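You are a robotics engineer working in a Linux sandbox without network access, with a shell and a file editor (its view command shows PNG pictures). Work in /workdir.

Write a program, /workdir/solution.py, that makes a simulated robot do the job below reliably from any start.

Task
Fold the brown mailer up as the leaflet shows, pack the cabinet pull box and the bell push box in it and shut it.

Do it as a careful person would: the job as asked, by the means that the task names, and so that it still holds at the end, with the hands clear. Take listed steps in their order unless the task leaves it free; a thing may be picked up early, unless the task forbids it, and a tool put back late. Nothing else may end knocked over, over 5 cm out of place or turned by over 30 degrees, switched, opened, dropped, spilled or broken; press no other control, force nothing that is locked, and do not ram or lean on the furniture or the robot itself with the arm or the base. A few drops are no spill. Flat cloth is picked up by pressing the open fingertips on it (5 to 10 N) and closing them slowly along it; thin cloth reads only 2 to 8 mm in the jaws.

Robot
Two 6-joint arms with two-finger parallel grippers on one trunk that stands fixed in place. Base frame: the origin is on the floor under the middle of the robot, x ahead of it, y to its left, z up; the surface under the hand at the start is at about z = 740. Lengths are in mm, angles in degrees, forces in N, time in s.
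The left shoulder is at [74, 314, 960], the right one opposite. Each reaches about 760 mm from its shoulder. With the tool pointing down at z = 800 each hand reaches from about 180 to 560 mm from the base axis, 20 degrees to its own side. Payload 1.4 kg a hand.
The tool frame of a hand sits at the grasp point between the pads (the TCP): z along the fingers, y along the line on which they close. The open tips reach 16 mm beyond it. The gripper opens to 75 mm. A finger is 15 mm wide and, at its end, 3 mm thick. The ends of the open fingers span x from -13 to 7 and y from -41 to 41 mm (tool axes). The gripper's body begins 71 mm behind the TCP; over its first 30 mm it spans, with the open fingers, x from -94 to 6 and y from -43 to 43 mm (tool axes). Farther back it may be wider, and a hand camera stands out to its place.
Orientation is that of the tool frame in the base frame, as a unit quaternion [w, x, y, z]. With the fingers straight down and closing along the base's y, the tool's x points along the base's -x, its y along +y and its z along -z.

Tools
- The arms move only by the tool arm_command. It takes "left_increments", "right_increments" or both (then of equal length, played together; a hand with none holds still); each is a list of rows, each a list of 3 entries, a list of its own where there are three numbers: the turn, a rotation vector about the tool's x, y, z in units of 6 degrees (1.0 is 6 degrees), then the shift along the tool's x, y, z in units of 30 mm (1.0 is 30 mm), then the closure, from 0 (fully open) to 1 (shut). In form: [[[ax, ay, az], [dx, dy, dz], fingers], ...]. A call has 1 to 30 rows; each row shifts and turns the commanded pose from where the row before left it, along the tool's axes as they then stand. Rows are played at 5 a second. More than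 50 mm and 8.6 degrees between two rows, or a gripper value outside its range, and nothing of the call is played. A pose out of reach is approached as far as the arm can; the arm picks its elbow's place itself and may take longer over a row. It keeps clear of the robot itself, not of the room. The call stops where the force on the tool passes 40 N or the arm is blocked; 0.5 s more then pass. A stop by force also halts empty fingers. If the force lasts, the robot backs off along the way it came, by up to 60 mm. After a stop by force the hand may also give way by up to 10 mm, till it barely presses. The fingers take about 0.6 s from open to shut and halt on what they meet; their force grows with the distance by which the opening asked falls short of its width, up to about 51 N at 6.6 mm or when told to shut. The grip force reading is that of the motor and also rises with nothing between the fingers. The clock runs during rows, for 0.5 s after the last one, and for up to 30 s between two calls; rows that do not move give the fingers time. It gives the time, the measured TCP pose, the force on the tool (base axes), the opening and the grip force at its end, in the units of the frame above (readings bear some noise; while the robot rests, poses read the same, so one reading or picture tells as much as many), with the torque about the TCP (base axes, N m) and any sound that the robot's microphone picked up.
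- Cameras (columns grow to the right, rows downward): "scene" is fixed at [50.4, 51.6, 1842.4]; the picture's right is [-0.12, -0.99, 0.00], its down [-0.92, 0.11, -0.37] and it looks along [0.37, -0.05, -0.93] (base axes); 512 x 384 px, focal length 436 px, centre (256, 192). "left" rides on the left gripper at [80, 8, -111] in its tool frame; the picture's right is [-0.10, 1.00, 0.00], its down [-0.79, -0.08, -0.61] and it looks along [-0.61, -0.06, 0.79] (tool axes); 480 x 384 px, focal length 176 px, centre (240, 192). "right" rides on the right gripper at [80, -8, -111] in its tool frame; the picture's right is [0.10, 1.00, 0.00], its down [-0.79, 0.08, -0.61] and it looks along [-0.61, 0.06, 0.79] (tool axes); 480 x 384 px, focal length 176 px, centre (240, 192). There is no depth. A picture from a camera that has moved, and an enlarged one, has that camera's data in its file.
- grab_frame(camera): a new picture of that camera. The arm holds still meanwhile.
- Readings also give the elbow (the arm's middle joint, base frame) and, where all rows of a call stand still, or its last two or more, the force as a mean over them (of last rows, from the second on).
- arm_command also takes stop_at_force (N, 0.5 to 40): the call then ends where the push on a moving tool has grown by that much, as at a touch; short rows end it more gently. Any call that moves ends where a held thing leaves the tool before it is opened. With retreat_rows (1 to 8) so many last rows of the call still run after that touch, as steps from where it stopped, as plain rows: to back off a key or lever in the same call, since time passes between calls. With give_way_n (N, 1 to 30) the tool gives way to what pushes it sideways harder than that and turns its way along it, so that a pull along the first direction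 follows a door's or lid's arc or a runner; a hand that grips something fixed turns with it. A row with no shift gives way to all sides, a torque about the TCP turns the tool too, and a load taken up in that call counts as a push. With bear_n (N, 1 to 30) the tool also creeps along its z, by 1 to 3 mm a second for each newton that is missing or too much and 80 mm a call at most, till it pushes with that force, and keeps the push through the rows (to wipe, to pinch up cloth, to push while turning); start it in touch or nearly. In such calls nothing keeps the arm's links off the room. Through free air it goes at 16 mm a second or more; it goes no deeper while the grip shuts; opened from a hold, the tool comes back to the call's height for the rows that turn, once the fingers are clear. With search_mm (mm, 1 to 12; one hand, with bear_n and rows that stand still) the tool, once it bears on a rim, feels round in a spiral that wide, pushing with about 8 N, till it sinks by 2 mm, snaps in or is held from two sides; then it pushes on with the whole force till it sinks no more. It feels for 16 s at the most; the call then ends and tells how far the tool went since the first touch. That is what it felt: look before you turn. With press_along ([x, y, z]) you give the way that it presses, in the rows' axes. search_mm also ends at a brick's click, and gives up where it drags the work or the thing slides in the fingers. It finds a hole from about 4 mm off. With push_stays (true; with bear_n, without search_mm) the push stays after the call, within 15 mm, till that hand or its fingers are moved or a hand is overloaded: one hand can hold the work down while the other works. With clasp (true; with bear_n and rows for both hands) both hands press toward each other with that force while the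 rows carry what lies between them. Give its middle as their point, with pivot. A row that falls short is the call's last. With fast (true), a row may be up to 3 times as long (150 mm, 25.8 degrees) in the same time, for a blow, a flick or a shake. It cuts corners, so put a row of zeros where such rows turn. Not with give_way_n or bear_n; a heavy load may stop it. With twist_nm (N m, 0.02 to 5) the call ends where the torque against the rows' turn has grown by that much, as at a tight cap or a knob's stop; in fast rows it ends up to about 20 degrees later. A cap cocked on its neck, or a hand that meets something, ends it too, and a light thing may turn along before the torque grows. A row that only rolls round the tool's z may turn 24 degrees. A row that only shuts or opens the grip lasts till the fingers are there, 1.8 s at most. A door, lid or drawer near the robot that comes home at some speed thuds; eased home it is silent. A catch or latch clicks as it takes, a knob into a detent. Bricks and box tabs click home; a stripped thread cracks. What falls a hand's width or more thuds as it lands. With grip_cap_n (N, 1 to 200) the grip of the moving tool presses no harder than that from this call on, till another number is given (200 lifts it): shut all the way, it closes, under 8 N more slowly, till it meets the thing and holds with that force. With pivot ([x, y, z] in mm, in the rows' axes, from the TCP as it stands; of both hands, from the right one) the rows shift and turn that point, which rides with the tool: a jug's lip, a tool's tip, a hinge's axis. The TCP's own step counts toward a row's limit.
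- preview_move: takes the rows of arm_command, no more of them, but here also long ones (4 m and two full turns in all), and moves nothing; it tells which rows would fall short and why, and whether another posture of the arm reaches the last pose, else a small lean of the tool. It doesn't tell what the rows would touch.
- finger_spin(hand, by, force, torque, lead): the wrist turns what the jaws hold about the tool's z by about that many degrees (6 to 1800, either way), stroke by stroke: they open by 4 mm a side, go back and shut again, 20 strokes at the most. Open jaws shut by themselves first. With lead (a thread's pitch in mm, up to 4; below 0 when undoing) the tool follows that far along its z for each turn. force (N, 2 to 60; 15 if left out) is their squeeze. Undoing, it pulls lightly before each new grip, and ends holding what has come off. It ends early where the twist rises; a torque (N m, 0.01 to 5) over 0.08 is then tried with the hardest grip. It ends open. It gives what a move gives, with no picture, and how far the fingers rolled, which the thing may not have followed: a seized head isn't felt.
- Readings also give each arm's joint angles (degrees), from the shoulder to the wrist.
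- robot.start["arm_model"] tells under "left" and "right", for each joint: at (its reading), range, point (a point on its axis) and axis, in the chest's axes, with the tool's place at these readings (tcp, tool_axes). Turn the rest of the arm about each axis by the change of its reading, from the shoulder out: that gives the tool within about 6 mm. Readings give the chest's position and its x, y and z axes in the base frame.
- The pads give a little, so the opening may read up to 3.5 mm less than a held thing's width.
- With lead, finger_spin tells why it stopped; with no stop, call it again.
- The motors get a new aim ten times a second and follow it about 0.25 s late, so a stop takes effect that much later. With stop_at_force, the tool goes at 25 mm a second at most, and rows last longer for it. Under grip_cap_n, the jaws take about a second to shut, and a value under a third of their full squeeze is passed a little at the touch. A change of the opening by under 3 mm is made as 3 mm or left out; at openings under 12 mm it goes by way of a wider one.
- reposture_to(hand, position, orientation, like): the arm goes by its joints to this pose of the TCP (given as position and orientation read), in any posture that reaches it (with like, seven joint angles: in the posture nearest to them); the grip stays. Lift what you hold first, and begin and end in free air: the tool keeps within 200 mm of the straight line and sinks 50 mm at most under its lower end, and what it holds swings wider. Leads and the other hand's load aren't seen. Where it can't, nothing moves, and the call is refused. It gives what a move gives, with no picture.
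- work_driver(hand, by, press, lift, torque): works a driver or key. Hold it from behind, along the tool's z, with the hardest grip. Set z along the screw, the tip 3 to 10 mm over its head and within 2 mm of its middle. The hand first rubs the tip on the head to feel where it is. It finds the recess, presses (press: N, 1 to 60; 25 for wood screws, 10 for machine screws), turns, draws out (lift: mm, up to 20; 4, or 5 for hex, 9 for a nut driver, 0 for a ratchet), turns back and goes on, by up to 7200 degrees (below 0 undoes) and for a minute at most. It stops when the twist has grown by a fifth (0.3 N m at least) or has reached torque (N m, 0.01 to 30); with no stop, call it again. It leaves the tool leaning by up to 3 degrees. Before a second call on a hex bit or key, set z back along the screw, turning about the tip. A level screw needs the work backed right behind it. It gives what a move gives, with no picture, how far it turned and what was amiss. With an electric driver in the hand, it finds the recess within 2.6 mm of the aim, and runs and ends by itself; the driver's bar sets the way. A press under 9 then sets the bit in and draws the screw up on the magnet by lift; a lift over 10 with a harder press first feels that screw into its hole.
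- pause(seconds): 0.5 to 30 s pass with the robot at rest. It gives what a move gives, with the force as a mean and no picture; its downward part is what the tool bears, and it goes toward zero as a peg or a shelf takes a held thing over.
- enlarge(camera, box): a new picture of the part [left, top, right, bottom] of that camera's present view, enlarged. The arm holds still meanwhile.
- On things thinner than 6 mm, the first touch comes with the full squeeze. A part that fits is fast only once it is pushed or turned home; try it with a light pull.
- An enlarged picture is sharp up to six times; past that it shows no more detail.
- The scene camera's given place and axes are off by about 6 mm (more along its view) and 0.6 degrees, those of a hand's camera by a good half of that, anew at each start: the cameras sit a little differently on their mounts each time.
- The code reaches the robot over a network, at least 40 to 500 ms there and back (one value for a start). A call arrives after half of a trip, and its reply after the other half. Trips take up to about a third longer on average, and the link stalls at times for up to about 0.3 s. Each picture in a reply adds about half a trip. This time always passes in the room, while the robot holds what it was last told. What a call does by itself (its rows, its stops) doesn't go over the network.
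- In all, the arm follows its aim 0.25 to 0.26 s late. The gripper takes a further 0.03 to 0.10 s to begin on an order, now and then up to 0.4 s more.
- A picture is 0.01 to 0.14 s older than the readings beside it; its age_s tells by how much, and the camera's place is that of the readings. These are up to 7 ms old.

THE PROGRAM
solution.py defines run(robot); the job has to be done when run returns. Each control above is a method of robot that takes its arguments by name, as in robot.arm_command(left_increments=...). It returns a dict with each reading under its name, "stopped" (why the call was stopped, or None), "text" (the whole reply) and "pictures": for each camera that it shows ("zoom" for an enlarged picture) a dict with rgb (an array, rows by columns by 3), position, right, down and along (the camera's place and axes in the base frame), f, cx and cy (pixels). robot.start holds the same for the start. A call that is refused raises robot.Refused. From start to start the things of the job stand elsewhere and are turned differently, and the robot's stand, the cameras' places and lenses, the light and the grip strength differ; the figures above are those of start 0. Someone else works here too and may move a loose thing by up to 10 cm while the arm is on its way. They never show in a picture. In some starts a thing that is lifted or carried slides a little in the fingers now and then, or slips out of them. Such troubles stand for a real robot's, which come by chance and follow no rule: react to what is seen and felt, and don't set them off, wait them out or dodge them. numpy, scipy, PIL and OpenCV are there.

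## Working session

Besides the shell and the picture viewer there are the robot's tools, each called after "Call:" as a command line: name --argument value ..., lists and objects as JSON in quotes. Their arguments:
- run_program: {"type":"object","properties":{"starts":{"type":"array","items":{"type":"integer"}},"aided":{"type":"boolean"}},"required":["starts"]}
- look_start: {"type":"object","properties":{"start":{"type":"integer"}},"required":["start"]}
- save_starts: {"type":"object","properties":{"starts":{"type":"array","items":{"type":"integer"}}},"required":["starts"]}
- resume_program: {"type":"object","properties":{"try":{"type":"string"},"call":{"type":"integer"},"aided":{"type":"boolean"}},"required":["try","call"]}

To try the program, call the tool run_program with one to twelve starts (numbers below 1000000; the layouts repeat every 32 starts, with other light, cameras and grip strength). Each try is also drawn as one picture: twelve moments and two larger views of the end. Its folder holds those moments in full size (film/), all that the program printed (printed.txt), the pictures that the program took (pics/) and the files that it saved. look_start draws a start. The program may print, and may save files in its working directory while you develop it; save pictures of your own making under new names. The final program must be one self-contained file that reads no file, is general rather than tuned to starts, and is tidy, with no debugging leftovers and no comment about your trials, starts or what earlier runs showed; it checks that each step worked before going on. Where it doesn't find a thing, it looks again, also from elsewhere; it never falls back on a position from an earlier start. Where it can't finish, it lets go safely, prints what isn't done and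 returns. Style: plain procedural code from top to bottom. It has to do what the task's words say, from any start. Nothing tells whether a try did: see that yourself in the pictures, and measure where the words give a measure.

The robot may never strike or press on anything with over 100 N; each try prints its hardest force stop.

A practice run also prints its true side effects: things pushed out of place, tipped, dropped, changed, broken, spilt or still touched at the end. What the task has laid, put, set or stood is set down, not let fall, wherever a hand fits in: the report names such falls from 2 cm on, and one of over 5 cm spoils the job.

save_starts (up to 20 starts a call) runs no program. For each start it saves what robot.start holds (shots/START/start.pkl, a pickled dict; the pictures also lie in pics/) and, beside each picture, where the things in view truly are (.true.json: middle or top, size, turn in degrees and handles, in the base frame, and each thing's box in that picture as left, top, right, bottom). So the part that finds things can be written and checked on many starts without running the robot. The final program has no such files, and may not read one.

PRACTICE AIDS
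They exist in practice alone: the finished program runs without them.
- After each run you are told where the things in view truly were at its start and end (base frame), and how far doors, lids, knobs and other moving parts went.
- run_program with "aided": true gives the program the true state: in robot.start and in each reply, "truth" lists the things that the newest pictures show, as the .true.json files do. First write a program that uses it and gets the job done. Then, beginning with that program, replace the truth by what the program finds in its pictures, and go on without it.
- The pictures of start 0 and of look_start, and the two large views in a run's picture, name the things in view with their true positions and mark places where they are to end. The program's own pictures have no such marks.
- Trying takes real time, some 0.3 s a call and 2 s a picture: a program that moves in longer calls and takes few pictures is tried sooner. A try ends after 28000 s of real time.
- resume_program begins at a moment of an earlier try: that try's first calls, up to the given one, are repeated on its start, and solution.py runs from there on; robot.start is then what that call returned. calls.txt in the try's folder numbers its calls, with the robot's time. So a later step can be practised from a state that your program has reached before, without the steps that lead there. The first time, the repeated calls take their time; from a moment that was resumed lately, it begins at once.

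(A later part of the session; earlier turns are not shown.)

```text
truly, at the start (base frame, mm): brown mailer middle [279.0, 56.0, 741.0], turned -102.0 degrees; cabinet pull box middle [412.0, 451.0, 750.0], turned -149.0 degrees; brown mailer inside top [282.0, 55.0, 743.0], turned -102.0 degrees; bell push box middle [397.0, -181.0, 750.0], turned -169.0 degrees; brown mailer right outer wall middle [251.0, -73.0, 741.0], turned to 0.0 degrees (shut 90.0, open 0.0); brown mailer right wall top middle [243.0, -109.0, 741.0], turned to 0.0 degrees (shut 90.0, open 0.0); brown mailer right back ear middle [344.0, -84.0, 741.0], turned to 0.0 degrees (shut 90.0, open 0.0); brown mailer right front ear middle [161.0, -44.0, 741.0], turned to -0.0 degrees (shut 90.0, open 0.0); brown mailer back wall middle [372.0, 36.0, 741.0], turned to -0.0 degrees (shut 90.0, open 0.0); brown mailer front wall middle [186.0, 76.0, 741.0], turned to 0.0 degrees (shut 90.0, open 0.0); brown mailer right inner wall middle [235.0, -145.0, 741.0], turned to 0.0 degrees (shut 90.0, open 0.0); brown mailer right lid wing middle [440.0, -94.0, 741.0], turned to 0.0 degrees (shut 90.0, open 0.0); brown mailer lid middle [463.0, 16.0, 741.0], turned to -0.0 degrees (shut 90.0, open 0.0); brown mailer left outer wall middle [307.0, 185.0, 741.0], turned to 0.0 degrees (shut 90.0, open 0.0); brown mailer left back ear middle [396.0, 156.0, 741.0], turned to 0.0 degrees (shut 90.0, open 0.0); brown mailer left front ear middle [213.0, 195.0, 741.0], turned to -0.0 degrees (shut 90.0, open 0.0)
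truly, at the end (base frame, mm): brown mailer middle [445.0, -11.0, 741.0], turned -90.0 degrees; cabinet pull box middle [482.0, -14.0, 753.0], turned 90.0 degrees; brown mailer inside top [449.0, -11.0, 743.0], turned -90.0 degrees; bell push box middle [435.0, -18.0, 753.0], turned -90.0 degrees; brown mailer left wall top middle [445.0, 84.0, 809.0], turned to 86.2 degrees (shut 90.0, open 0.0); brown mailer right wall top middle [446.0, -106.0, 809.0], turned to 87.7 degrees (shut 90.0, open 0.0); brown mailer left front ear middle [411.0, 84.0, 774.0], turned to 89.5 degrees (shut 90.0, open 0.0); brown mailer right front ear middle [411.0, -106.0, 774.0], turned to 89.5 degrees (shut 90.0, open 0.0); brown mailer left lid wing middle [446.0, 71.0, 782.0], turned to 103.2 degrees (shut 90.0, open 0.0); brown mailer left outer wall middle [445.0, 88.0, 775.0], turned to 89.6 degrees (shut 90.0, open 0.0); brown mailer left inner wall middle [445.0, 81.0, 776.0], turned to 93.2 degrees (shut 90.0, open 0.0); brown mailer right lid wing middle [446.0, -95.0, 781.0], turned to 95.8 degrees (shut 90.0, open 0.0); brown mailer right outer wall middle [446.0, -109.0, 775.0], turned to 89.6 degrees (shut 90.0, open 0.0); brown mailer right inner wall middle [446.0, -102.0, 776.0], turned to 91.7 degrees (shut 90.0, open 0.0); brown mailer lid middle [446.0, -11.0, 806.0], turned to 91.1 degrees (shut 90.0, open 0.0); brown mailer front wall middle [383.0, -11.0, 775.0], turned to 89.2 degrees (shut 90.0, open 0.0)
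truly, parts that move: brown mailer right outer wall turns from 90 (shut) to 0 (open) degrees: 0 at the start, 0 to 90.5 on the way, 89.6 at the end; brown mailer right wall top turns from 90 (shut) to 0 (open) degrees: 0 at the start, 0 to 99 on the way, 87.7 at the end; brown mailer right back ear turns from 90 (shut) to 0 (open) degrees: 0 at the start, -1.2 to 166 on the way, 89.6 at the end; brown mailer right front ear turns from 90 (shut) to 0 (open) degrees: -0 at the start, -75 to 172 on the way, 89.5 at the end; brown mailer back wall turns from 90 (shut) to 0 (open) degrees: -0 at the start, -0 to 139.3 on the way, 91.1 at the end; brown mailer front wall turns from 90 (shut) to 0 (open) degrees: 0 at the start, -0.2 to 160.7 on the way, 89.2 at the end; brown mailer right inner wall turns from 90 (shut) to 0 (open) degrees: 0 at the start, 0 to 110.2 on the way, 91.7 at the end; brown mailer right lid wing turns from 90 (shut) to 0 (open) degrees: 0 at the start, -2.3 to 169 on the way, 95.8 at the end
raise the front wall: stopped in row 1 (left hand): the force on the tool passed its limit at 40 N (the readings are from after the stop); the commanded pose is now the measured one
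shut the lid: the wing was missed
DONE

start 135: the program ran to its end; ended at 1415 s after 789 calls; force stops 0; side effects: none; picture: runs/060_start135/film.png
truly, at the start (base frame, mm): brown mailer middle [287.0, 52.0, 741.0], turned -92.0 degrees; cabinet pull box middle [403.0, 385.0, 750.0], turned -64.0 degrees; brown mailer inside top [291.0, 51.0, 743.0], turned -92.0 degrees; bell push box middle [436.0, -218.0, 750.0], turned 31.0 degrees; brown mailer right outer wall middle [281.0, -80.0, 741.0], turned to 0.0 degrees (shut 90.0, open 0.0); brown mailer right back ear middle [375.0, -75.0, 741.0], turned to 0.0 degrees (shut 90.0, open 0.0); brown mailer right wall top middle [280.0, -117.0, 741.0], turned to 0.0 degrees (shut 90.0, open 0.0); brown mailer right inner wall middle [279.0, -153.0, 741.0], turned to 0.0 degrees (shut 90.0, open 0.0); brown mailer right front ear middle [188.0, -67.0, 741.0], turned to -0.0 degrees (shut 90.0, open 0.0); brown mailer back wall middle [382.0, 48.0, 741.0], turned to -0.0 degrees (shut 90.0, open 0.0); brown mailer right lid wing middle [471.0, -68.0, 741.0], turned to 0.0 degrees (shut 90.0, open 0.0); brown mailer left inner wall middle [295.0, 257.0, 741.0], turned to 0.0 degrees (shut 90.0, open 0.0); brown mailer left wall top middle [294.0, 220.0, 741.0], turned to 0.0 degrees (shut 90.0, open 0.0); brown mailer front wall middle [192.0, 55.0, 741.0], turned to 0.0 degrees (shut 90.0, open 0.0); brown mailer left outer wall middle [292.0, 183.0, 741.0], turned to 0.0 degrees (shut 90.0, open 0.0); brown mailer lid middle [475.0, 44.0, 741.0], turned to -0.0 degrees (shut 90.0, open 0.0)
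truly, at the end (base frame, mm): brown mailer middle [467.0, -33.0, 741.0], turned -85.0 degrees; cabinet pull box middle [503.0, -31.0, 753.0], turned 94.0 degrees; brown mailer inside top [471.0, -33.0, 743.0], turned -85.0 degrees; bell push box middle [455.0, -38.0, 753.0], turned 94.0 degrees; brown mailer left wall top middle [458.0, 62.0, 809.0], turned to 85.9 degrees (shut 90.0, open 0.0); brown mailer right wall top middle [476.0, -128.0, 809.0], turned to 83.6 degrees (shut 90.0, open 0.0); brown mailer left front ear middle [424.0, 58.0, 774.0], turned to 89.5 degrees (shut 90.0, open 0.0); brown mailer right front ear middle [442.0, -131.0, 774.0], turned to 89.5 degrees (shut 90.0, open 0.0); brown mailer left lid wing middle [460.0, 48.0, 782.0], turned to 103.2 degrees (shut 90.0, open 0.0); brown mailer left outer wall middle [458.0, 65.0, 775.0], turned to 89.6 degrees (shut 90.0, open 0.0); brown mailer left inner wall middle [458.0, 58.0, 776.0], turned to 93.4 degrees (shut 90.0, open 0.0); brown mailer right lid wing middle [476.0, -117.0, 781.0], turned to 96.4 degrees (shut 90.0, open 0.0); brown mailer right inner wall middle [476.0, -124.0, 776.0], turned to 95.8 degrees (shut 90.0, open 0.0); brown mailer right outer wall middle [476.0, -131.0, 775.0], turned to 89.6 degrees (shut 90.0, open 0.0); brown mailer lid middle [467.0, -33.0, 806.0], turned to 91.1 degrees (shut 90.0, open 0.0); brown mailer front wall middle [405.0, -39.0, 775.0], turned to 89.3 degrees (shut 90.0, open 0.0)
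truly, parts that move: brown mailer right outer wall turns from 90 (shut) to 0 (open) degrees: 0 at the start, -0.9 to 90.6 on the way, 89.6 at the end; brown mailer right back ear turns from 90 (shut) to 0 (open) degrees: 0 at the start, -1.2 to 172 on the way, 89.6 at the end; brown mailer right wall top turns from 90 (shut) to 0 (open) degrees: 0 at the start, 0 to 99.1 on the way, 83.6 at the end; brown mailer right inner wall turns from 90 (shut) to 0 (open) degrees: 0 at the start, 0 to 110.8 on the way, 95.8 at the end; brown mailer right front ear turns from 90 (shut) to 0 (open) degrees: -0 at the start, -78.2 to 172 on the way, 89.5 at the end; brown mailer back wall turns from 90 (shut) to 0 (open) degrees: -0 at the start, -0 to 139.9 on the way, 91.1 at the end; brown mailer right lid wing turns from 90 (shut) to 0 (open) degrees: 0 at the start, -0.1 to 170.5 on the way, 96.4 at the end; brown mailer left inner wall turns from 90 (shut) to 0 (open) degrees: 0 at the start, 0 to 108.3 on the way, 93.4 at the end
The right hand keeps its command: it found no way there; nothing moved
DONE

start 151: the program ran to its end; ended at 1479 s after 834 calls; force stops 0; side effects: none; picture: runs/060_start151/film.png
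truly, at the start (base frame, mm): brown mailer middle [361.0, 188.0, 741.0], turned -101.0 degrees; cabinet pull box middle [562.0, 427.0, 750.0], turned -75.0 degrees; brown mailer inside top [365.0, 187.0, 743.0], turned -101.0 degrees; bell push box middle [397.0, -279.0, 750.0], turned -157.0 degrees; brown mailer left inner wall middle [400.0, 389.0, 741.0], turned to 0.0 degrees (shut 90.0, open 0.0); brown mailer left front ear middle [292.0, 326.0, 741.0], turned to -0.0 degrees (shut 90.0, open 0.0); brown mailer left wall top middle [393.0, 354.0, 741.0], turned to 0.0 degrees (shut 90.0, open 0.0); brown mailer left outer wall middle [386.0, 317.0, 741.0], turned to 0.0 degrees (shut 90.0, open 0.0); leaflet middle [656.0, -279.0, 873.0], turned -96.0 degrees; brown mailer right inner wall middle [322.0, -14.0, 741.0], turned to 0.0 degrees (shut 90.0, open 0.0); brown mailer left back ear middle [476.0, 290.0, 741.0], turned to 0.0 degrees (shut 90.0, open 0.0); brown mailer front wall middle [268.0, 206.0, 741.0], turned to 0.0 degrees (shut 90.0, open 0.0)
truly, at the end (base frame, mm): brown mailer middle [452.0, -24.0, 741.0], turned -87.0 degrees; cabinet pull box middle [487.0, -26.0, 753.0], turned 93.0 degrees; brown mailer inside top [456.0, -24.0, 743.0], turned -87.0 degrees; bell push box middle [439.0, -28.0, 753.0], turned -87.0 degrees; brown mailer left wall top middle [446.0, 71.0, 809.0], turned to 87.9 degrees (shut 90.0, open 0.0); brown mailer right wall top middle [457.0, -119.0, 809.0], turned to 86.8 degrees (shut 90.0, open 0.0); brown mailer left front ear middle [412.0, 69.0, 774.0], turned to 89.6 degrees (shut 90.0, open 0.0); brown mailer left lid wing middle [448.0, 57.0, 782.0], turned to 103.2 degrees (shut 90.0, open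 0.0); brown mailer right front ear middle [423.0, -121.0, 774.0], turned to 89.6 degrees (shut 90.0, open 0.0); brown mailer left outer wall middle [446.0, 74.0, 775.0], turned to 89.6 degrees (shut 90.0, open 0.0); brown mailer left inner wall middle [446.0, 67.0, 776.0], turned to 91.4 degrees (shut 90.0, open 0.0); brown mailer right lid wing middle [457.0, -108.0, 781.0], turned to 95.6 degrees (shut 90.0, open 0.0); brown mailer right outer wall middle [457.0, -122.0, 775.0], turned to 89.6 degrees (shut 90.0, open 0.0); brown mailer right inner wall middle [457.0, -115.0, 776.0], turned to 92.5 degrees (shut 90.0, open 0.0); brown mailer lid middle [452.0, -24.0, 806.0], turned to 91.2 degrees (shut 90.0, open 0.0); brown mailer front wall middle [390.0, -28.0, 775.0], turned to 89.4 degrees (shut 90.0, open 0.0)
truly, parts that move: brown mailer left inner wall turns from 90 (shut) to 0 (open) degrees: 0 at the start, 0 to 109.7 on the way, 91.4 at the end; brown mailer left front ear turns from 90 (shut) to 0 (open) degrees: -0 at the start, -78.2 to 165.3 on the way, 89.6 at the end; brown mailer left wall top turns from 90 (shut) to 0 (open) degrees: 0 at the start, 0 to 98.6 on the way, 87.9 at the end; brown mailer left outer wall turns from 90 (shut) to 0 (open) degrees: 0 at the start, 0 to 90.4 on the way, 89.6 at the end; brown mailer right inner wall turns from 90 (shut) to 0 (open) degrees: 0 at the start, 0 to 109.6 on the way, 92.5 at the end; brown mailer left back ear turns from 90 (shut) to 0 (open) degrees: 0 at the start, -7.5 to 172 on the way, 89.6 at the end; brown mailer front wall turns from 90 (shut) to 0 (open) degrees: 0 at the start, 0 to 161.1 on the way, 89.4 at the end; brown mailer back wall turns from 90 (shut) to 0 (open) degrees: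 -0 at the start, -0 to 139.8 on the way, 91 at the end
DONE

start 138: the program ran to its end; ended at 1058 s after 599 calls; force stops 0; side effects: none; picture: runs/060_start138/film.png
truly, at the start (base frame, mm): brown mailer middle [368.0, -38.0, 741.0], turned 137.0 degrees; cabinet pull box middle [583.0, 377.0, 750.0], turned -25.0 degrees; brown mailer inside top [365.0, -41.0, 743.0], turned 137.0 degrees; bell push box middle [424.0, -368.0, 750.0], turned -161.0 degrees; brown mailer back wall middle [302.0, -107.0, 741.0], turned to -0.0 degrees (shut 90.0, open 0.0); brown mailer lid middle [239.0, -175.0, 741.0], turned to -0.0 degrees (shut 90.0, open 0.0); brown mailer left lid wing middle [320.0, -252.0, 741.0], turned to 0.0 degrees (shut 90.0, open 0.0); brown mailer left back ear middle [393.0, -190.0, 741.0], turned to 0.0 degrees (shut 90.0, open 0.0); brown mailer tuck flap middle [177.0, -240.0, 741.0], turned to -0.0 degrees (shut 90.0, open 0.0); brown mailer right lid wing middle [157.0, -99.0, 741.0], turned to 0.0 degrees (shut 90.0, open 0.0); brown mailer right back ear middle [214.0, -22.0, 741.0], turned to 0.0 degrees (shut 90.0, open 0.0); brown mailer left outer wall middle [464.0, -128.0, 741.0], turned to 0.0 degrees (shut 90.0, open 0.0); brown mailer left wall top middle [491.0, -154.0, 741.0], turned to 0.0 degrees (shut 90.0, open 0.0); brown mailer right outer wall middle [272.0, 53.0, 741.0], turned to 0.0 degrees (shut 90.0, open 0.0); brown mailer left inner wall middle [517.0, -178.0, 741.0], turned to 0.0 degrees (shut 90.0, open 0.0); brown mailer front wall middle [433.0, 31.0, 741.0], turned to 0.0 degrees (shut 90.0, open 0.0)
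truly, at the end (base frame, mm): brown mailer middle [436.0, 12.0, 742.0], turned -90.0 degrees; cabinet pull box middle [371.0, 520.0, 750.0], turned 1.0 degrees; brown mailer inside top [440.0, 12.0, 743.0], turned -90.0 degrees; bell push box middle [345.0, -420.0, 750.0], turned -178.0 degrees; brown mailer left front ear middle [400.0, 102.0, 775.0], turned to 99.4 degrees (shut 90.0, open 0.0); brown mailer right front ear middle [400.0, -78.0, 775.0], turned to 100.4 degrees (shut 90.0, open 0.0); brown mailer right back ear middle [510.0, -80.0, 782.0], turned to 97.7 degrees (shut 90.0, open 0.0); brown mailer left back ear middle [514.0, 125.0, 776.0], turned to 47.8 degrees (shut 90.0, open 0.0); brown mailer left outer wall middle [437.0, 144.0, 742.0], turned to -0.0 degrees (shut 90.0, open 0.0); brown mailer front wall middle [373.0, 12.0, 775.0], turned to 86.8 degrees (shut 90.0, open 0.0); brown mailer right outer wall middle [436.0, -120.0, 742.0], turned to 0.2 degrees (shut 90.0, open 0.0); brown mailer left wall top middle [437.0, 181.0, 742.0], turned to 0.1 degrees (shut 90.0, open 0.0); brown mailer right wall top middle [436.0, -157.0, 742.0], turned to -0.0 degrees (shut 90.0, open 0.0); brown mailer left inner wall middle [437.0, 217.0, 742.0], turned to -0.0 degrees (shut 90.0, open 0.0); brown mailer right inner wall middle [436.0, -193.0, 742.0], turned to 0.0 degrees (shut 90.0, open 0.0); brown mailer right lid wing middle [606.0, -100.0, 810.0], turned to 0.1 degrees (shut 90.0, open 0.0)
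truly, parts that move: brown mailer back wall turns from 90 (shut) to 0 (open) degrees: -0 at the start, -0.2 to 139.7 on the way, 32.6 at the end; brown mailer lid turns from 90 (shut) to 0 (open) degrees: -0 at the start, -0.8 to 9 on the way, -0.3 at the end; brown mailer left lid wing turns from 90 (shut) to 0 (open) degrees: 0 at the start, -33.1 to 47.5 on the way, -3.4 at the end; brown mailer left back ear turns from 90 (shut) to 0 (open) degrees: 0 at the start, -7.5 to 98 on the way, 47.8 at the end; brown mailer tuck flap turns from 90 (shut) to 0 (open) degrees: -0 at the start, -0 to 1.2 on the way, 1.2 at the end; brown mailer right lid wing turns from 90 (shut) to 0 (open) degrees: 0 at the start, 0 to 0.1 on the way, 0.1 at the end; brown mailer right back ear turns from 90 (shut) to 0 (open) degrees: 0 at the start, -1.2 to 172 on the way, 97.7 at the end; brown mailer left outer wall turns from 90 (shut) to 0 (open) degrees: 0 at the start, -1 to 0.7 on the way, -0 at the end
UNFINISHED fold the left ears in

start 128: the program ran to its end; ended at 1852 s after 959 calls; force stops 0; side effects: none; picture: runs/060_start128/film.png
truly, at the start (base frame, mm): brown mailer middle [414.0, 109.0, 741.0], turned -119.0 degrees; cabinet pull box middle [642.0, 400.0, 750.0], turned 165.0 degrees; brown mailer inside top [418.0, 107.0, 743.0], turned -119.0 degrees; bell push box middle [364.0, -210.0, 750.0], turned 153.0 degrees; brown mailer right inner wall middle [314.0, -70.0, 741.0], turned to 0.0 degrees (shut 90.0, open 0.0); brown mailer right wall top middle [332.0, -39.0, 741.0], turned to 0.0 degrees (shut 90.0, open 0.0); brown mailer right outer wall middle [350.0, -7.0, 741.0], turned to 0.0 degrees (shut 90.0, open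 0.0); brown mailer right back ear middle [436.0, -44.0, 741.0], turned to 0.0 degrees (shut 90.0, open 0.0); brown mailer right front ear middle [273.0, 47.0, 741.0], turned to -0.0 degrees (shut 90.0, open 0.0); brown mailer right lid wing middle [525.0, -81.0, 741.0], turned to 0.0 degrees (shut 90.0, open 0.0); brown mailer back wall middle [498.0, 62.0, 741.0], turned to -0.0 degrees (shut 90.0, open 0.0); brown mailer front wall middle [332.0, 155.0, 741.0], turned to 0.0 degrees (shut 90.0, open 0.0); brown mailer lid middle [579.0, 17.0, 741.0], turned to -0.0 degrees (shut 90.0, open 0.0); brown mailer left front ear middle [393.0, 261.0, 741.0], turned to -0.0 degrees (shut 90.0, open 0.0); brown mailer tuck flap middle [657.0, -27.0, 741.0], turned to -0.0 degrees (shut 90.0, open 0.0); brown mailer left back ear middle [556.0, 170.0, 741.0], turned to 0.0 degrees (shut 90.0, open 0.0)
truly, at the end (base frame, mm): brown mailer middle [462.0, -19.0, 741.0], turned -88.0 degrees; cabinet pull box middle [499.0, -18.0, 753.0], turned 92.0 degrees; brown mailer inside top [466.0, -19.0, 743.0], turned -88.0 degrees; bell push box middle [451.0, -23.0, 753.0], turned -89.0 degrees; brown mailer left wall top middle [459.0, 76.0, 809.0], turned to 87.4 degrees (shut 90.0, open 0.0); brown mailer right wall top middle [465.0, -114.0, 809.0], turned to 90.0 degrees (shut 90.0, open 0.0); brown mailer left front ear middle [425.0, 75.0, 774.0], turned to 89.5 degrees (shut 90.0, open 0.0); brown mailer right front ear middle [431.0, -115.0, 774.0], turned to 89.5 degrees (shut 90.0, open 0.0); brown mailer left lid wing middle [460.0, 62.0, 782.0], turned to 103.2 degrees (shut 90.0, open 0.0); brown mailer left outer wall middle [459.0, 79.0, 775.0], turned to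 89.6 degrees (shut 90.0, open 0.0); brown mailer left inner wall middle [459.0, 72.0, 776.0], turned to 92.0 degrees (shut 90.0, open 0.0); brown mailer right lid wing middle [466.0, -104.0, 781.0], turned to 95.5 degrees (shut 90.0, open 0.0); brown mailer right outer wall middle [466.0, -118.0, 775.0], turned to 89.6 degrees (shut 90.0, open 0.0); brown mailer right inner wall middle [465.0, -111.0, 776.0], turned to 89.4 degrees (shut 90.0, open 0.0); brown mailer lid middle [462.0, -19.0, 806.0], turned to 91.1 degrees (shut 90.0, open 0.0); brown mailer front wall middle [400.0, -21.0, 775.0], turned to 89.2 degrees (shut 90.0, open 0.0)
truly, parts that move: brown mailer right inner wall turns from 90 (shut) to 0 (open) degrees: 0 at the start, 0 to 107.7 on the way, 89.4 at the end; brown mailer right wall top turns from 90 (shut) to 0 (open) degrees: 0 at the start, 0 to 98.5 on the way, 90 at the end; brown mailer right outer wall turns from 90 (shut) to 0 (open) degrees: 0 at the start, 0 to 90.5 on the way, 89.6 at the end; brown mailer right back ear turns from 90 (shut) to 0 (open) degrees: 0 at the start, -1.2 to 170.2 on the way, 89.6 at the end; brown mailer right front ear turns from 90 (shut) to 0 (open) degrees: -0 at the start, -77.1 to 170.7 on the way, 89.5 at the end; brown mailer right lid wing turns from 90 (shut) to 0 (open) degrees: 0 at the start, -3.4 to 167.6 on the way, 95.5 at the end; brown mailer back wall turns from 90 (shut) to 0 (open) degrees: -0 at the start, -0 to 139.8 on the way, 91.1 at the end; brown mailer front wall turns from 90 (shut) to 0 (open) degrees: 0 at the start, 0 to 160.8 on the way, 89.2 at the end
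shut the lid: the wing was missed
DONE

start 133: the program ran to its end; ended at 1784 s after 941 calls; force stops 0; side effects: none; picture: runs/060_start133/film.png
truly, at the start (base frame, mm): brown mailer middle [477.0, 99.0, 741.0], turned 164.0 degrees; cabinet pull box middle [671.0, 368.0, 750.0], turned 0.0 degrees; brown mailer inside top [476.0, 95.0, 743.0], turned 164.0 degrees; bell push box middle [343.0, -254.0, 750.0], turned 126.0 degrees; brown mailer right lid wing middle [317.0, -52.0, 741.0], turned to 0.0 degrees (shut 90.0, open 0.0); brown mailer right back ear middle [334.0, 43.0, 741.0], turned to 0.0 degrees (shut 90.0, open 0.0); brown mailer lid middle [425.0, -82.0, 741.0], turned to -0.0 degrees (shut 90.0, open 0.0); brown mailer tuck flap middle [400.0, -168.0, 741.0], turned to -0.0 degrees (shut 90.0, open 0.0); brown mailer right wall top middle [315.0, 146.0, 741.0], turned to 0.0 degrees (shut 90.0, open 0.0); brown mailer back wall middle [451.0, 8.0, 741.0], turned to -0.0 degrees (shut 90.0, open 0.0); brown mailer right outer wall middle [350.0, 136.0, 741.0], turned to 0.0 degrees (shut 90.0, open 0.0); brown mailer right inner wall middle [280.0, 156.0, 741.0], turned to 0.0 degrees (shut 90.0, open 0.0); brown mailer left lid wing middle [533.0, -113.0, 741.0], turned to 0.0 degrees (shut 90.0, open 0.0); brown mailer right front ear middle [385.0, 223.0, 741.0], turned to -0.0 degrees (shut 90.0, open 0.0); brown mailer left back ear middle [569.0, -25.0, 741.0], turned to 0.0 degrees (shut 90.0, open 0.0); brown mailer front wall middle [503.0, 190.0, 741.0], turned to 0.0 degrees (shut 90.0, open 0.0)
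truly, at the end (base frame, mm): brown mailer middle [430.0, -15.0, 741.0], turned -86.0 degrees; cabinet pull box middle [465.0, -13.0, 753.0], turned -86.0 degrees; brown mailer inside top [433.0, -14.0, 743.0], turned -86.0 degrees; bell push box middle [414.0, -22.0, 753.0], turned -84.0 degrees; brown mailer left wall top middle [423.0, 80.0, 809.0], turned to 87.3 degrees (shut 90.0, open 0.0); brown mailer right wall top middle [436.0, -110.0, 809.0], turned to 86.0 degrees (shut 90.0, open 0.0); brown mailer left front ear middle [389.0, 78.0, 774.0], turned to 89.5 degrees (shut 90.0, open 0.0); brown mailer right front ear middle [401.0, -112.0, 774.0], turned to 89.6 degrees (shut 90.0, open 0.0); brown mailer left lid wing middle [425.0, 67.0, 782.0], turned to 103.2 degrees (shut 90.0, open 0.0); brown mailer left outer wall middle [423.0, 84.0, 775.0], turned to 89.6 degrees (shut 90.0, open 0.0); brown mailer left inner wall middle [424.0, 77.0, 776.0], turned to 92.1 degrees (shut 90.0, open 0.0); brown mailer right lid wing middle [436.0, -98.0, 781.0], turned to 96.7 degrees (shut 90.0, open 0.0); brown mailer right outer wall middle [436.0, -113.0, 775.0], turned to 89.6 degrees (shut 90.0, open 0.0); brown mailer right inner wall middle [435.0, -106.0, 776.0], turned to 93.4 degrees (shut 90.0, open 0.0); brown mailer lid middle [430.0, -15.0, 806.0], turned to 91.5 degrees (shut 90.0, open 0.0); brown mailer front wall middle [368.0, -19.0, 775.0], turned to 89.4 degrees (shut 90.0, open 0.0)
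truly, parts that move: brown mailer right lid wing turns from 90 (shut) to 0 (open) degrees: 0 at the start, -4.1 to 169.4 on the way, 96.7 at the end; brown mailer right back ear turns from 90 (shut) to 0 (open) degrees: 0 at the start, -1.2 to 170.8 on the way, 89.6 at the end; brown mailer lid turns from 90 (shut) to 0 (open) degrees: -0 at the start, -3.7 to 91.5 on the way, 91.5 at the end; brown mailer tuck flap turns from 90 (shut) to 0 (open) degrees: -0 at the start, -2.8 to 114.8 on the way, 88.1 at the end; brown mailer right wall top turns from 90 (shut) to 0 (open) degrees: 0 at the start, 0 to 98.3 on the way, 86 at the end; brown mailer back wall turns from 90 (shut) to 0 (open) degrees: -0 at the start, -0 to 139.5 on the way, 90.7 at the end; brown mailer right outer wall turns from 90 (shut) to 0 (open) degrees: 0 at the start, 0 to 90.6 on the way, 89.6 at the end; brown mailer right inner wall turns from 90 (shut) to 0 (open) degrees: 0 at the start, 0 to 109.3 on the way, 93.4 at the end
lift the wing: the edge of the left wing was missed
pack the bell push box: the bell push box is not in the fingers
shut the lid: the wing was missed
DONE

start 140: the program ran to its end; ended at 919 s after 514 calls; force stops 0; side effects: none; picture: runs/060_start140/film.png
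truly, at the start (base frame, mm): brown mailer middle [552.0, 121.0, 741.0], turned 91.0 degrees; cabinet pull box middle [443.0, 459.0, 750.0], turned 90.0 degrees; brown mailer inside top [548.0, 121.0, 743.0], turned 91.0 degrees; bell push box middle [337.0, -103.0, 750.0], turned -112.0 degrees; brown mailer right lid wing middle [361.0, 230.0, 741.0], turned to 0.0 degrees (shut 90.0, open 0.0); brown mailer left lid wing middle [364.0, 6.0, 741.0], turned to 0.0 degrees (shut 90.0, open 0.0); brown mailer right back ear middle [456.0, 242.0, 741.0], turned to 0.0 degrees (shut 90.0, open 0.0); brown mailer tuck flap middle [274.0, 117.0, 741.0], turned to -0.0 degrees (shut 90.0, open 0.0); brown mailer lid middle [363.0, 118.0, 741.0], turned to -0.0 degrees (shut 90.0, open 0.0); brown mailer left back ear middle [460.0, -3.0, 741.0], turned to 0.0 degrees (shut 90.0, open 0.0); brown mailer right wall top middle [549.0, 290.0, 741.0], turned to 0.0 degrees (shut 90.0, open 0.0); brown mailer right inner wall middle [549.0, 326.0, 741.0], turned to 0.0 degrees (shut 90.0, open 0.0); brown mailer right outer wall middle [550.0, 253.0, 741.0], turned to 0.0 degrees (shut 90.0, open 0.0); brown mailer back wall middle [457.0, 120.0, 741.0], turned to -0.0 degrees (shut 90.0, open 0.0); brown mailer left outer wall middle [554.0, -11.0, 741.0], turned to 0.0 degrees (shut 90.0, open 0.0); brown mailer left wall top middle [554.0, -48.0, 741.0], turned to 0.0 degrees (shut 90.0, open 0.0)
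truly, at the end (base frame, mm): brown mailer middle [436.0, -8.0, 741.0], turned -91.0 degrees; cabinet pull box middle [389.0, 510.0, 750.0], turned 0.0 degrees; brown mailer inside top [440.0, -8.0, 743.0], turned -91.0 degrees; bell push box middle [334.0, -437.0, 750.0], turned 180.0 degrees; brown mailer left front ear middle [402.0, 84.0, 775.0], turned to 98.1 degrees (shut 90.0, open 0.0); brown mailer right front ear middle [398.0, -97.0, 775.0], turned to 99.5 degrees (shut 90.0, open 0.0); brown mailer left back ear middle [512.0, 99.0, 780.0], turned to 60.3 degrees (shut 90.0, open 0.0); brown mailer right back ear middle [505.0, -100.0, 783.0], turned to 97.7 degrees (shut 90.0, open 0.0); brown mailer left outer wall middle [439.0, 124.0, 742.0], turned to 0.0 degrees (shut 90.0, open 0.0); brown mailer left wall top middle [440.0, 161.0, 742.0], turned to 0.1 degrees (shut 90.0, open 0.0); brown mailer front wall middle [373.0, -6.0, 775.0], turned to 86.3 degrees (shut 90.0, open 0.0); brown mailer right outer wall middle [433.0, -139.0, 742.0], turned to 0.2 degrees (shut 90.0, open 0.0); brown mailer right wall top middle [432.0, -176.0, 742.0], turned to -0.0 degrees (shut 90.0, open 0.0); brown mailer left inner wall middle [441.0, 198.0, 742.0], turned to 0.0 degrees (shut 90.0, open 0.0); brown mailer right inner wall middle [431.0, -213.0, 742.0], turned to -0.0 degrees (shut 90.0, open 0.0); brown mailer right lid wing middle [598.0, -123.0, 817.0], turned to 0.0 degrees (shut 90.0, open 0.0)
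truly, parts that move: brown mailer right lid wing turns from 90 (shut) to 0 (open) degrees: 0 at the start, 0 to 0 on the way, 0 at the end; brown mailer left lid wing turns from 90 (shut) to 0 (open) degrees: 0 at the start, -32.4 to 48 on the way, -2.9 at the end; brown mailer right back ear turns from 90 (shut) to 0 (open) degrees: 0 at the start, -1.3 to 172 on the way, 97.7 at the end; brown mailer tuck flap turns from 90 (shut) to 0 (open) degrees: -0 at the start, -0 to 0.7 on the way, 0.7 at the end; brown mailer lid turns from 90 (shut) to 0 (open) degrees: -0 at the start, -1.3 to 9.7 on the way, -0 at the end; brown mailer left back ear turns from 90 (shut) to 0 (open) degrees: 0 at the start, -7.4 to 114.2 on the way, 60.3 at the end; brown mailer right wall top turns from 90 (shut) to 0 (open) degrees: 0 at the start, 0 to 0 on the way, -0 at the end; brown mailer right inner wall turns from 90 (shut) to 0 (open) degrees: 0 at the start, 0 to 0 on the way, -0 at the end
UNFINISHED fold the left ears in
```

```bash
cd /workdir; for s in 138 140 152; do echo "=== $s"; sed -n '/fold the left ears/,$p' runs/060_start$s/trace.txt | sed -E 's/ (RBE|RFE|LFE)=[0-9-]+//g' | cut -c1-150 | head -36; done
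```

```text
=== 138
[fold the left ears in @437 t=808 cpu=31]
    . pinch r tip=54,-65,41 err=-1,0,-0 F=2,2,-1 g=2 438,17,742,-87,0 back=55 front=85.5
    . lean r tip=57,-68,39 err=2,6,-1 F=3,1,8 g=2 437,13,743,-90,1 back=55 front=74
    . behind l tip=-139,89,1 err=-1,0,2 F=-0,1,3 g=0 437,13,743,-90,1 back=55 front=75 LW=-3
    . ear 0 l tip=-144,74,4 err=0,0,-7 F=6,1,-3 g=0 437,13,743,-90,1 back=60 front=75 LBE=10 LW=-3
    . ear 33 l tip=-130,33,18 err=7,-15,-6 F=1,-0,-4 g=0 435,14,746,-88,3 back=67 front=78 LBE=46 LW=-3
    . ear 66 l tip=-115,33,29 err=2,-2,-1 F=-1,-0,-4 g=0 437,13,743,-89,1 back=47 front=74 LBE=69 LW=-3
    . ear 99 l tip=-94,33,35 err=-1,0,-1 F=4,1,-3 g=0 437,13,743,-89,1 back=42 front=74 LW=-3
    . ear 132 l tip=-72,48,41 err=0,6,5 F=-0,0,-3 g=0 440,12,743,-90,1 back=29 front=74 LBE=56 LW=-3
    . ear 165 l tip=-63,66,29 err=-5,4,-1 F=0,1,2 g=0 440,12,743,-90,1 back=36 front=74 LBE=49 LW=-3
    . back ear l tip=-59,74,25 err=-4,5,-1 F=-4,3,2 g=0 440,12,743,-90,1 back=36 front=74 LBE=49 LW=-3
    . behind l tip=-112,-112,19 err=-2,-6,1 F=-1,0,4 g=0 440,12,743,-90,1 back=36 front=74 LBE=45
    . ear 0 l tip=-136,-70,28 err=-1,5,0 F=-1,-0,3 g=0 445,9,742,-91,0 back=37 front=73 LBE=45
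    . ear 33 l tip=-128,-55,34 err=3,-2,0 F=-4,-0,2 g=0 445,9,742,-91,0 back=37 front=73 LBE=45
    . ear 66 l tip=-115,-41,35 err=1,-4,-3 F=-2,0,-3 g=0 445,9,742,-91,0 back=37 front=73 LBE=45
    . ear 99 l tip=-95,-35,36 err=-2,-4,-4 F=-0,3,-3 g=0 445,9,742,-91,0 back=37 front=73 LBE=45
    . ear 132 l tip=-69,-39,38 err=3,-1,0 F=3,1,1 g=0 445,9,742,-91,0 back=37 front=73 LBE=45
    . ear 165 l tip=-58,-52,33 err=-1,3,0 F=7,2,-2 g=0 445,10,742,-90,0 back=37 front=73 LBE=45
    . front ear l tip=-54,-52,35 err=1,10,3 F=7,2,-1 g=0 445,10,742,-90,0 back=37 front=72 LBE=45
    . lean r tip=56,-63,39 err=1,1,-3 F=-4,-1,11 g=2 442,10,742,-90,0 back=37 front=86.8 LBE=45
look #95 0.80 444,2,-91 back=38 front=87.2 LBE=46 LW=-4
[fold the left ears in @493 t=894 cpu=33]
    . pinch r tip=55,-62,42 err=0,1,-0 F=1,-0,3 g=2 444,10,742,-90,0 back=38 front=87.4 LBE=45
    . lean r tip=58,-68,40 err=3,5,-1 F=2,1,7 g=2 438,14,742,-90,0 back=38 front=73 LBE=45
    . behind l tip=-141,69,13 err=3,-2,1 F=1,1,2 g=0 438,14,742,-90,0 back=38 front=73 LBE=45 LW=-3
    . ear 33 l tip=-135,56,23 err=2,-1,-3 F=5,0,-2 g=0 438,14,742,-90,0 back=38 front=73 LBE=45 LW=-3
    . ear 66 l tip=-112,43,36 err=4,-3,-0 F=3,0,-3 g=0 438,13,742,-90,0 back=27 front=73 LBE=66 LW=-3
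    . ear 99 l tip=-90,41,42 err=3,-1,-1 F=2,0,-3 g=0 438,13,742,-90,0 back=27 front=73 LBE=85 LW=-3
    . ear 132 l tip=-70,46,41 err=2,3,4 F=1,-1,1 g=0 439,13,742,-90,0 back=34 front=73 LBE=49 LW=-3
    . ear 165 l tip=-63,66,29 err=-5,3,-1 F=0,0,3 g=0 439,13,742,-90,0 back=34 front=73 LBE=49 LW=-3
    . back ear l tip=-60,74,26 err=-4,4,0 F=-5,2,4 g=0 440,13,742,-90,0 back=34 front=73 LBE=49 LW=-3
    . lean r tip=56,-63,40 err=1,1,-2 F=-5,-1,12 g=2 438,13,742,-90,0 back=34 front=86.9 LBE=48
look #98 0.80 440,5,-91 back=35 front=87.9 LBE=49 LI=3 LW=-4
[fold the left ears in @526 t=947 cpu=35]
    . pinch r tip=56,-62,43 err=1,1,1 F=-1,-0,-0 g=2 440,13,742,-89,0 back=35 front=87.7 LBE=48
    . lean r tip=58,-71,39 err=3,2,-1 F=1,1,9 g=2 433,16,742,-90,0 back=36 front=74 LBE=48
=== 140
[fold the left ears in @355 t=658 cpu=24]
    . pinch r tip=56,-64,42 err=1,1,-0 F=-3,-2,2 g=2 439,7,742,-90,0 back=55 front=85.6
    . lean r tip=57,-71,40 err=2,2,0 F=2,-0,9 g=2 434,2,743,-90,1 back=55 front=74
    . behind l tip=-143,90,2 err=-4,1,3 F=1,1,2 g=0 434,2,743,-90,1 back=55 front=74 LW=-3
    . ear 0 l tip=-146,73,5 err=-2,-0,-5 F=6,-0,-4 g=0 434,2,744,-90,1 back=62 front=74 LBE=11 LW=-3
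    . ear 33 l tip=-139,51,23 err=-2,2,-1 F=4,2,-2 g=0 433,2,750,-90,7 back=67 front=80.7 LBE=25 LW=-3
    . ear 66 l tip=-116,34,30 err=0,-1,-0 F=-2,3,-4 g=0 435,0,748,-91,4 back=57 front=78 LBE=67 LW=-3
    . ear 99 l tip=-95,35,36 err=-2,2,-0 F=4,0,-4 g=0 436,0,748,-91,5 back=51 front=78 LBE=97 LW=-3
    . ear 132 l tip=-76,46,37 err=-4,4,1 F=-2,3,0 g=0 439,-3,746,-92,3 back=37 front=76 LBE=114 LW=-3
    . ear 165 l tip=-62,68,29 err=-4,5,0 F=-7,2,2 g=0 450,-12,743,-94,1 back=29 front=72 LBE=105 LW=-3
    . back ear l tip=-55,69,25 err=0,-0,-0 F=-8,2,4 g=0 450,-12,743,-94,1 back=29 front=72 LBE=109 LW=-3
    . behind l tip=-118,-108,18 err=-5,-4,-0 F=0,1,1 g=0 449,-11,743,-93,1 back=38 front=72 LBE=60
    . ear 0 l tip=-135,-72,28 err=0,3,0 F=-1,1,4 g=0 449,-13,742,-94,0 back=38 front=72 LBE=60
    . ear 33 l tip=-129,-59,32 err=3,-6,-1 F=-5,0,3 g=0 449,-13,742,-94,0 back=38 front=72 LBE=60
    . ear 66 l tip=-116,-40,36 err=-0,-3,-2 F=-4,0,-2 g=0 449,-13,742,-94,0 back=38 front=72 LBE=60
    . ear 99 l tip=-96,-38,33 err=-3,-7,-7 F=-1,3,-3 g=0 449,-14,742,-94,0 back=38 front=72 LBE=60
    . ear 132 l tip=-67,-37,38 err=5,1,0 F=4,1,0 g=0 449,-14,742,-94,0 back=38 front=72 LBE=60
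    . ear 165 l tip=-58,-48,34 err=-1,7,1 F=7,2,-1 g=0 449,-13,742,-93,0 back=38 front=71 LBE=60
    . front ear l tip=-54,-49,34 err=1,12,3 F=8,2,-0 g=0 449,-13,742,-93,0 back=38 front=71 LBE=60
    . lean r tip=57,-68,40 err=2,-4,-2 F=-4,0,12 g=3 440,-9,742,-92,0 back=40 front=87.3 LBE=60
look #83 0.82 440,-2,-91 back=40 front=87.4 LBE=62 LW=-3
[fold the left ears in @409 t=747 cpu=25]
    . pinch r tip=54,-64,41 err=-1,-0,-1 F=0,0,2 g=2 440,-8,742,-92,0 back=40 front=87.4 LBE=60
    . lean r tip=59,-69,39 err=4,4,-1 F=2,-0,9 g=2 438,-3,742,-91,0 back=40 front=73 LBE=60
    . behind l tip=-149,68,14 err=-5,-3,1 F=-0,1,2 g=0 438,-3,742,-91,0 back=40 front=73 LBE=60 LW=-3
    . ear 33 l tip=-141,55,23 err=-4,-0,-3 F=6,1,-2 g=0 438,-3,742,-91,0 back=40 front=73 LBE=60 LW=-3
    . ear 66 l tip=-118,44,34 err=-1,-1,-3 F=4,0,-3 g=0 439,-4,742,-92,0 back=34 front=73 LBE=62 LW=-3
    . ear 99 l tip=-89,41,44 err=4,0,2 F=4,-1,-4 g=0 439,-4,742,-92,0 back=28 front=73 LW=-3
    . ear 132 l tip=-70,45,42 err=2,2,5 F=2,1,-1 g=0 440,-5,742,-92,0 back=28 front=73 LBE=102 LW=-3
    . ear 165 l tip=-63,65,31 err=-5,2,1 F=-7,4,2 g=0 451,-15,741,-94,0 back=28 front=71 LW=-3 lid=4
    . back ear l tip=-62,71,26 err=-6,2,1 F=-9,4,4 g=0 454,-18,741,-95,0 back=29 front=71 LBE=83 LW=-3 lid=4
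    . lean r tip=60,-61,40 err=5,3,-2 F=-4,-3,12 g=2 443,-10,742,-93,0 back=39 front=86.0 LBE=60
look #86 0.81 441,-2,-91 back=39 front=86.9 LBE=61 LW=-3
[fold the left ears in @441 t=800 cpu=27]
    . pinch r tip=57,-64,42 err=2,-1,0 F=4,3,-0 g=2 441,-8,742,-92,0 back=39 front=86.7 LBE=60
    . lean r tip=60,-74,39 err=5,-1,-1 F=0,0,8 g=2 430,2,742,-90,0 back=39 front=74 LBE=60
=== 152
[fold the left ears in @430 t=986 cpu=55]
    . pinch r tip=55,-65,42 err=-0,-1,-0 F=-2,-3,1 g=2 366,69,760,-89,17 back=20 front=70
    . lean r tip=76,-96,14 err=21,-23,-26 F=3,2,-0 g=2 406,-14,747,-90,3 back=20 front=79 LO=3
    . behind l tip=-155,81,-4 err=-17,9,23 F=-9,13,16 g=0 386,-39,749,-91,4 back=20 front=78 LO=3 LW=-3
    . ear 0 l tip=-146,79,-2 err=-3,3,4 F=5,2,3 g=0 386,-39,749,-91,4 back=20 front=78 LO=3 LW=-3
    . ear 33 l tip=-135,73,24 err=3,-4,3 F=3,2,-3 g=0 386,-42,749,-92,3 back=20 front=78 LBE=28 LO=3 LW=-3
    . ear 66 l tip=-112,73,36 err=5,-4,-1 F=3,-0,-2 g=0 387,-42,749,-92,3 back=14 front=78 LBE=60 LO=3 LW=-3
    . ear 99 l tip=-91,72,45 err=2,-0,-0 F=4,-1,-2 g=0 387,-42,749,-92,4 back=22 front=78 LO=3 LW=-3
    . ear 132 l tip=-71,49,43 err=1,4,5 F=-0,-0,1 g=0 387,-43,749,-92,4 back=22 front=78 LBE=115 LO=3 LW=-3
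    . ear 165 l tip=-63,66,31 err=-6,4,2 F=-5,4,3 g=0 387,-43,749,-92,4 back=14 front=77 LBE=134 LO=3 LW=-3
    . back ear l tip=-61,75,27 err=-5,5,2 F=-4,2,3 g=0 387,-43,749,-92,4 back=14 front=77 LBE=143 LO=3 LW=-3
    . lean r tip=76,-89,19 err=21,-26,-23 F=-4,-0,2 g=2 367,-58,750,-90,4 back=13 front=89.5 LBE=66 LO=4
look #88 0.54 355,-64,-89 front=90.3 LBE=64 LI=6 LT=6 RI=5 RO=-8 RT=3  ## TRUE 359,-60,759,-89,16 d=4 LFE:-35 RFE:99 front:78 RO:0 back:17
[fold the left ears in @470 t=1068 cpu=58]
   glance right 192 250 [8.6 0.2]
    . pinch r tip=54,-60,43 err=-1,1,1 F=1,0,1 g=2 363,-59,759,-89,16 back=18 front=74 LBE=66
    . lean r tip=75,-94,16 err=20,-21,-24 F=4,1,1 g=2 409,-7,746,-91,2 back=18 front=79 LBE=66
    . behind l tip=-144,72,4 err=0,-5,1 F=-2,1,3 g=0 390,-28,746,-91,3 back=18 front=79 LBE=66 LO=3 LW=-3
    . ear 33 l tip=-137,72,21 err=0,-2,-3 F=5,1,-3 g=0 390,-28,746,-91,3 back=18 front=79 LBE=66 LO=3 LW=-3
    . ear 66 l tip=-118,76,40 err=-1,3,2 F=-1,1,-4 g=0 390,-28,746,-91,3 back=18 front=79 LBE=67 LO=3 LW=-3
    . ear 99 l tip=-92,73,52 err=2,6,6 F=-5,1,2 g=0 390,-28,746,-91,3 back=18 front=79 LBE=104 LO=3 LW=-3
    . ear 132 l tip=-76,50,38 err=-4,6,0 F=3,-1,-4 g=0 390,-28,746,-91,3 back=19 front=79 LBE=122 LO=3 LW=-3
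    . ear 165 l tip=-61,66,30 err=-3,4,0 F=-0,0,2 g=0 390,-29,746,-91,3 back=15 front=78 LBE=147 LO=3 LW=-3
    . back ear l tip=-57,70,25 err=-1,1,0 F=-5,3,2 g=0 390,-29,746,-91,3 back=15 front=78 LBE=156 LO=3 LW=-3
    . lean r tip=76,-91,18 err=21,-27,-24 F=-4,-2,1 g=2 369,-46,748,-90,4 back=10 front=92.0 LBE=73 LO=4
look #91 0.63 363,-51,-90 front=92.1 LBE=63 LI=6 LO=-8 LT=5 LW=-3 lid=3 RI=6 RO=-10 RT=5  ## TRUE 363,-50,757,-90,14 d=5 LFE:-30 RFE:96 front:78 LO:1 
[fold the left ears in @509 t=1148 cpu=63]
   glance right 148 228 [11.9  0.4]
    . pinch r tip=54,-59,43 err=-1,1,1 F=0,-1,0 g=2 371,-49,757,-90,14 back=16 front=78 LBE=73
    . lean r tip=73,-93,18 err=18,-20,-23 F=3,2,1 g=2 410,-8,745,-90,2 back=16 front=79 LBE=73
    . behind l tip=-144,72,3 err=-0,-5,0 F=-1,1,2 g=0 392,-27,745,-91,2 back=16 front=79 LBE=73 LW=-3
    . ear 33 l tip=-135,73,20 err=2,-2,-4 F=4,0,-4 g=0 392,-27,745,-91,2 back=16 front=79 LBE=73 LW=-3
    . ear 66 l tip=-117,73,37 err=-1,-0,-2 F=-0,-0,-4 g=0 392,-27,745,-91,2 back=16 front=79 LBE=73 LW=-3
    . ear 99 l tip=-89,70,49 err=5,2,3 F=4,-2,-3 g=0 392,-27,745,-91,2 back=16 front=78 LBE=105 LW=-3
    . ear 132 l tip=-71,50,42 err=0,5,5 F=0,-0,2 g=0 391,-28,745,-91,2 back=17 front=78 LBE=124 LW=-3
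    . ear 165 l tip=-59,65,29 err=-1,3,0 F=1,1,4 g=0 392,-28,745,-91,2 back=15 front=78 LBE=147 LW=-3
```

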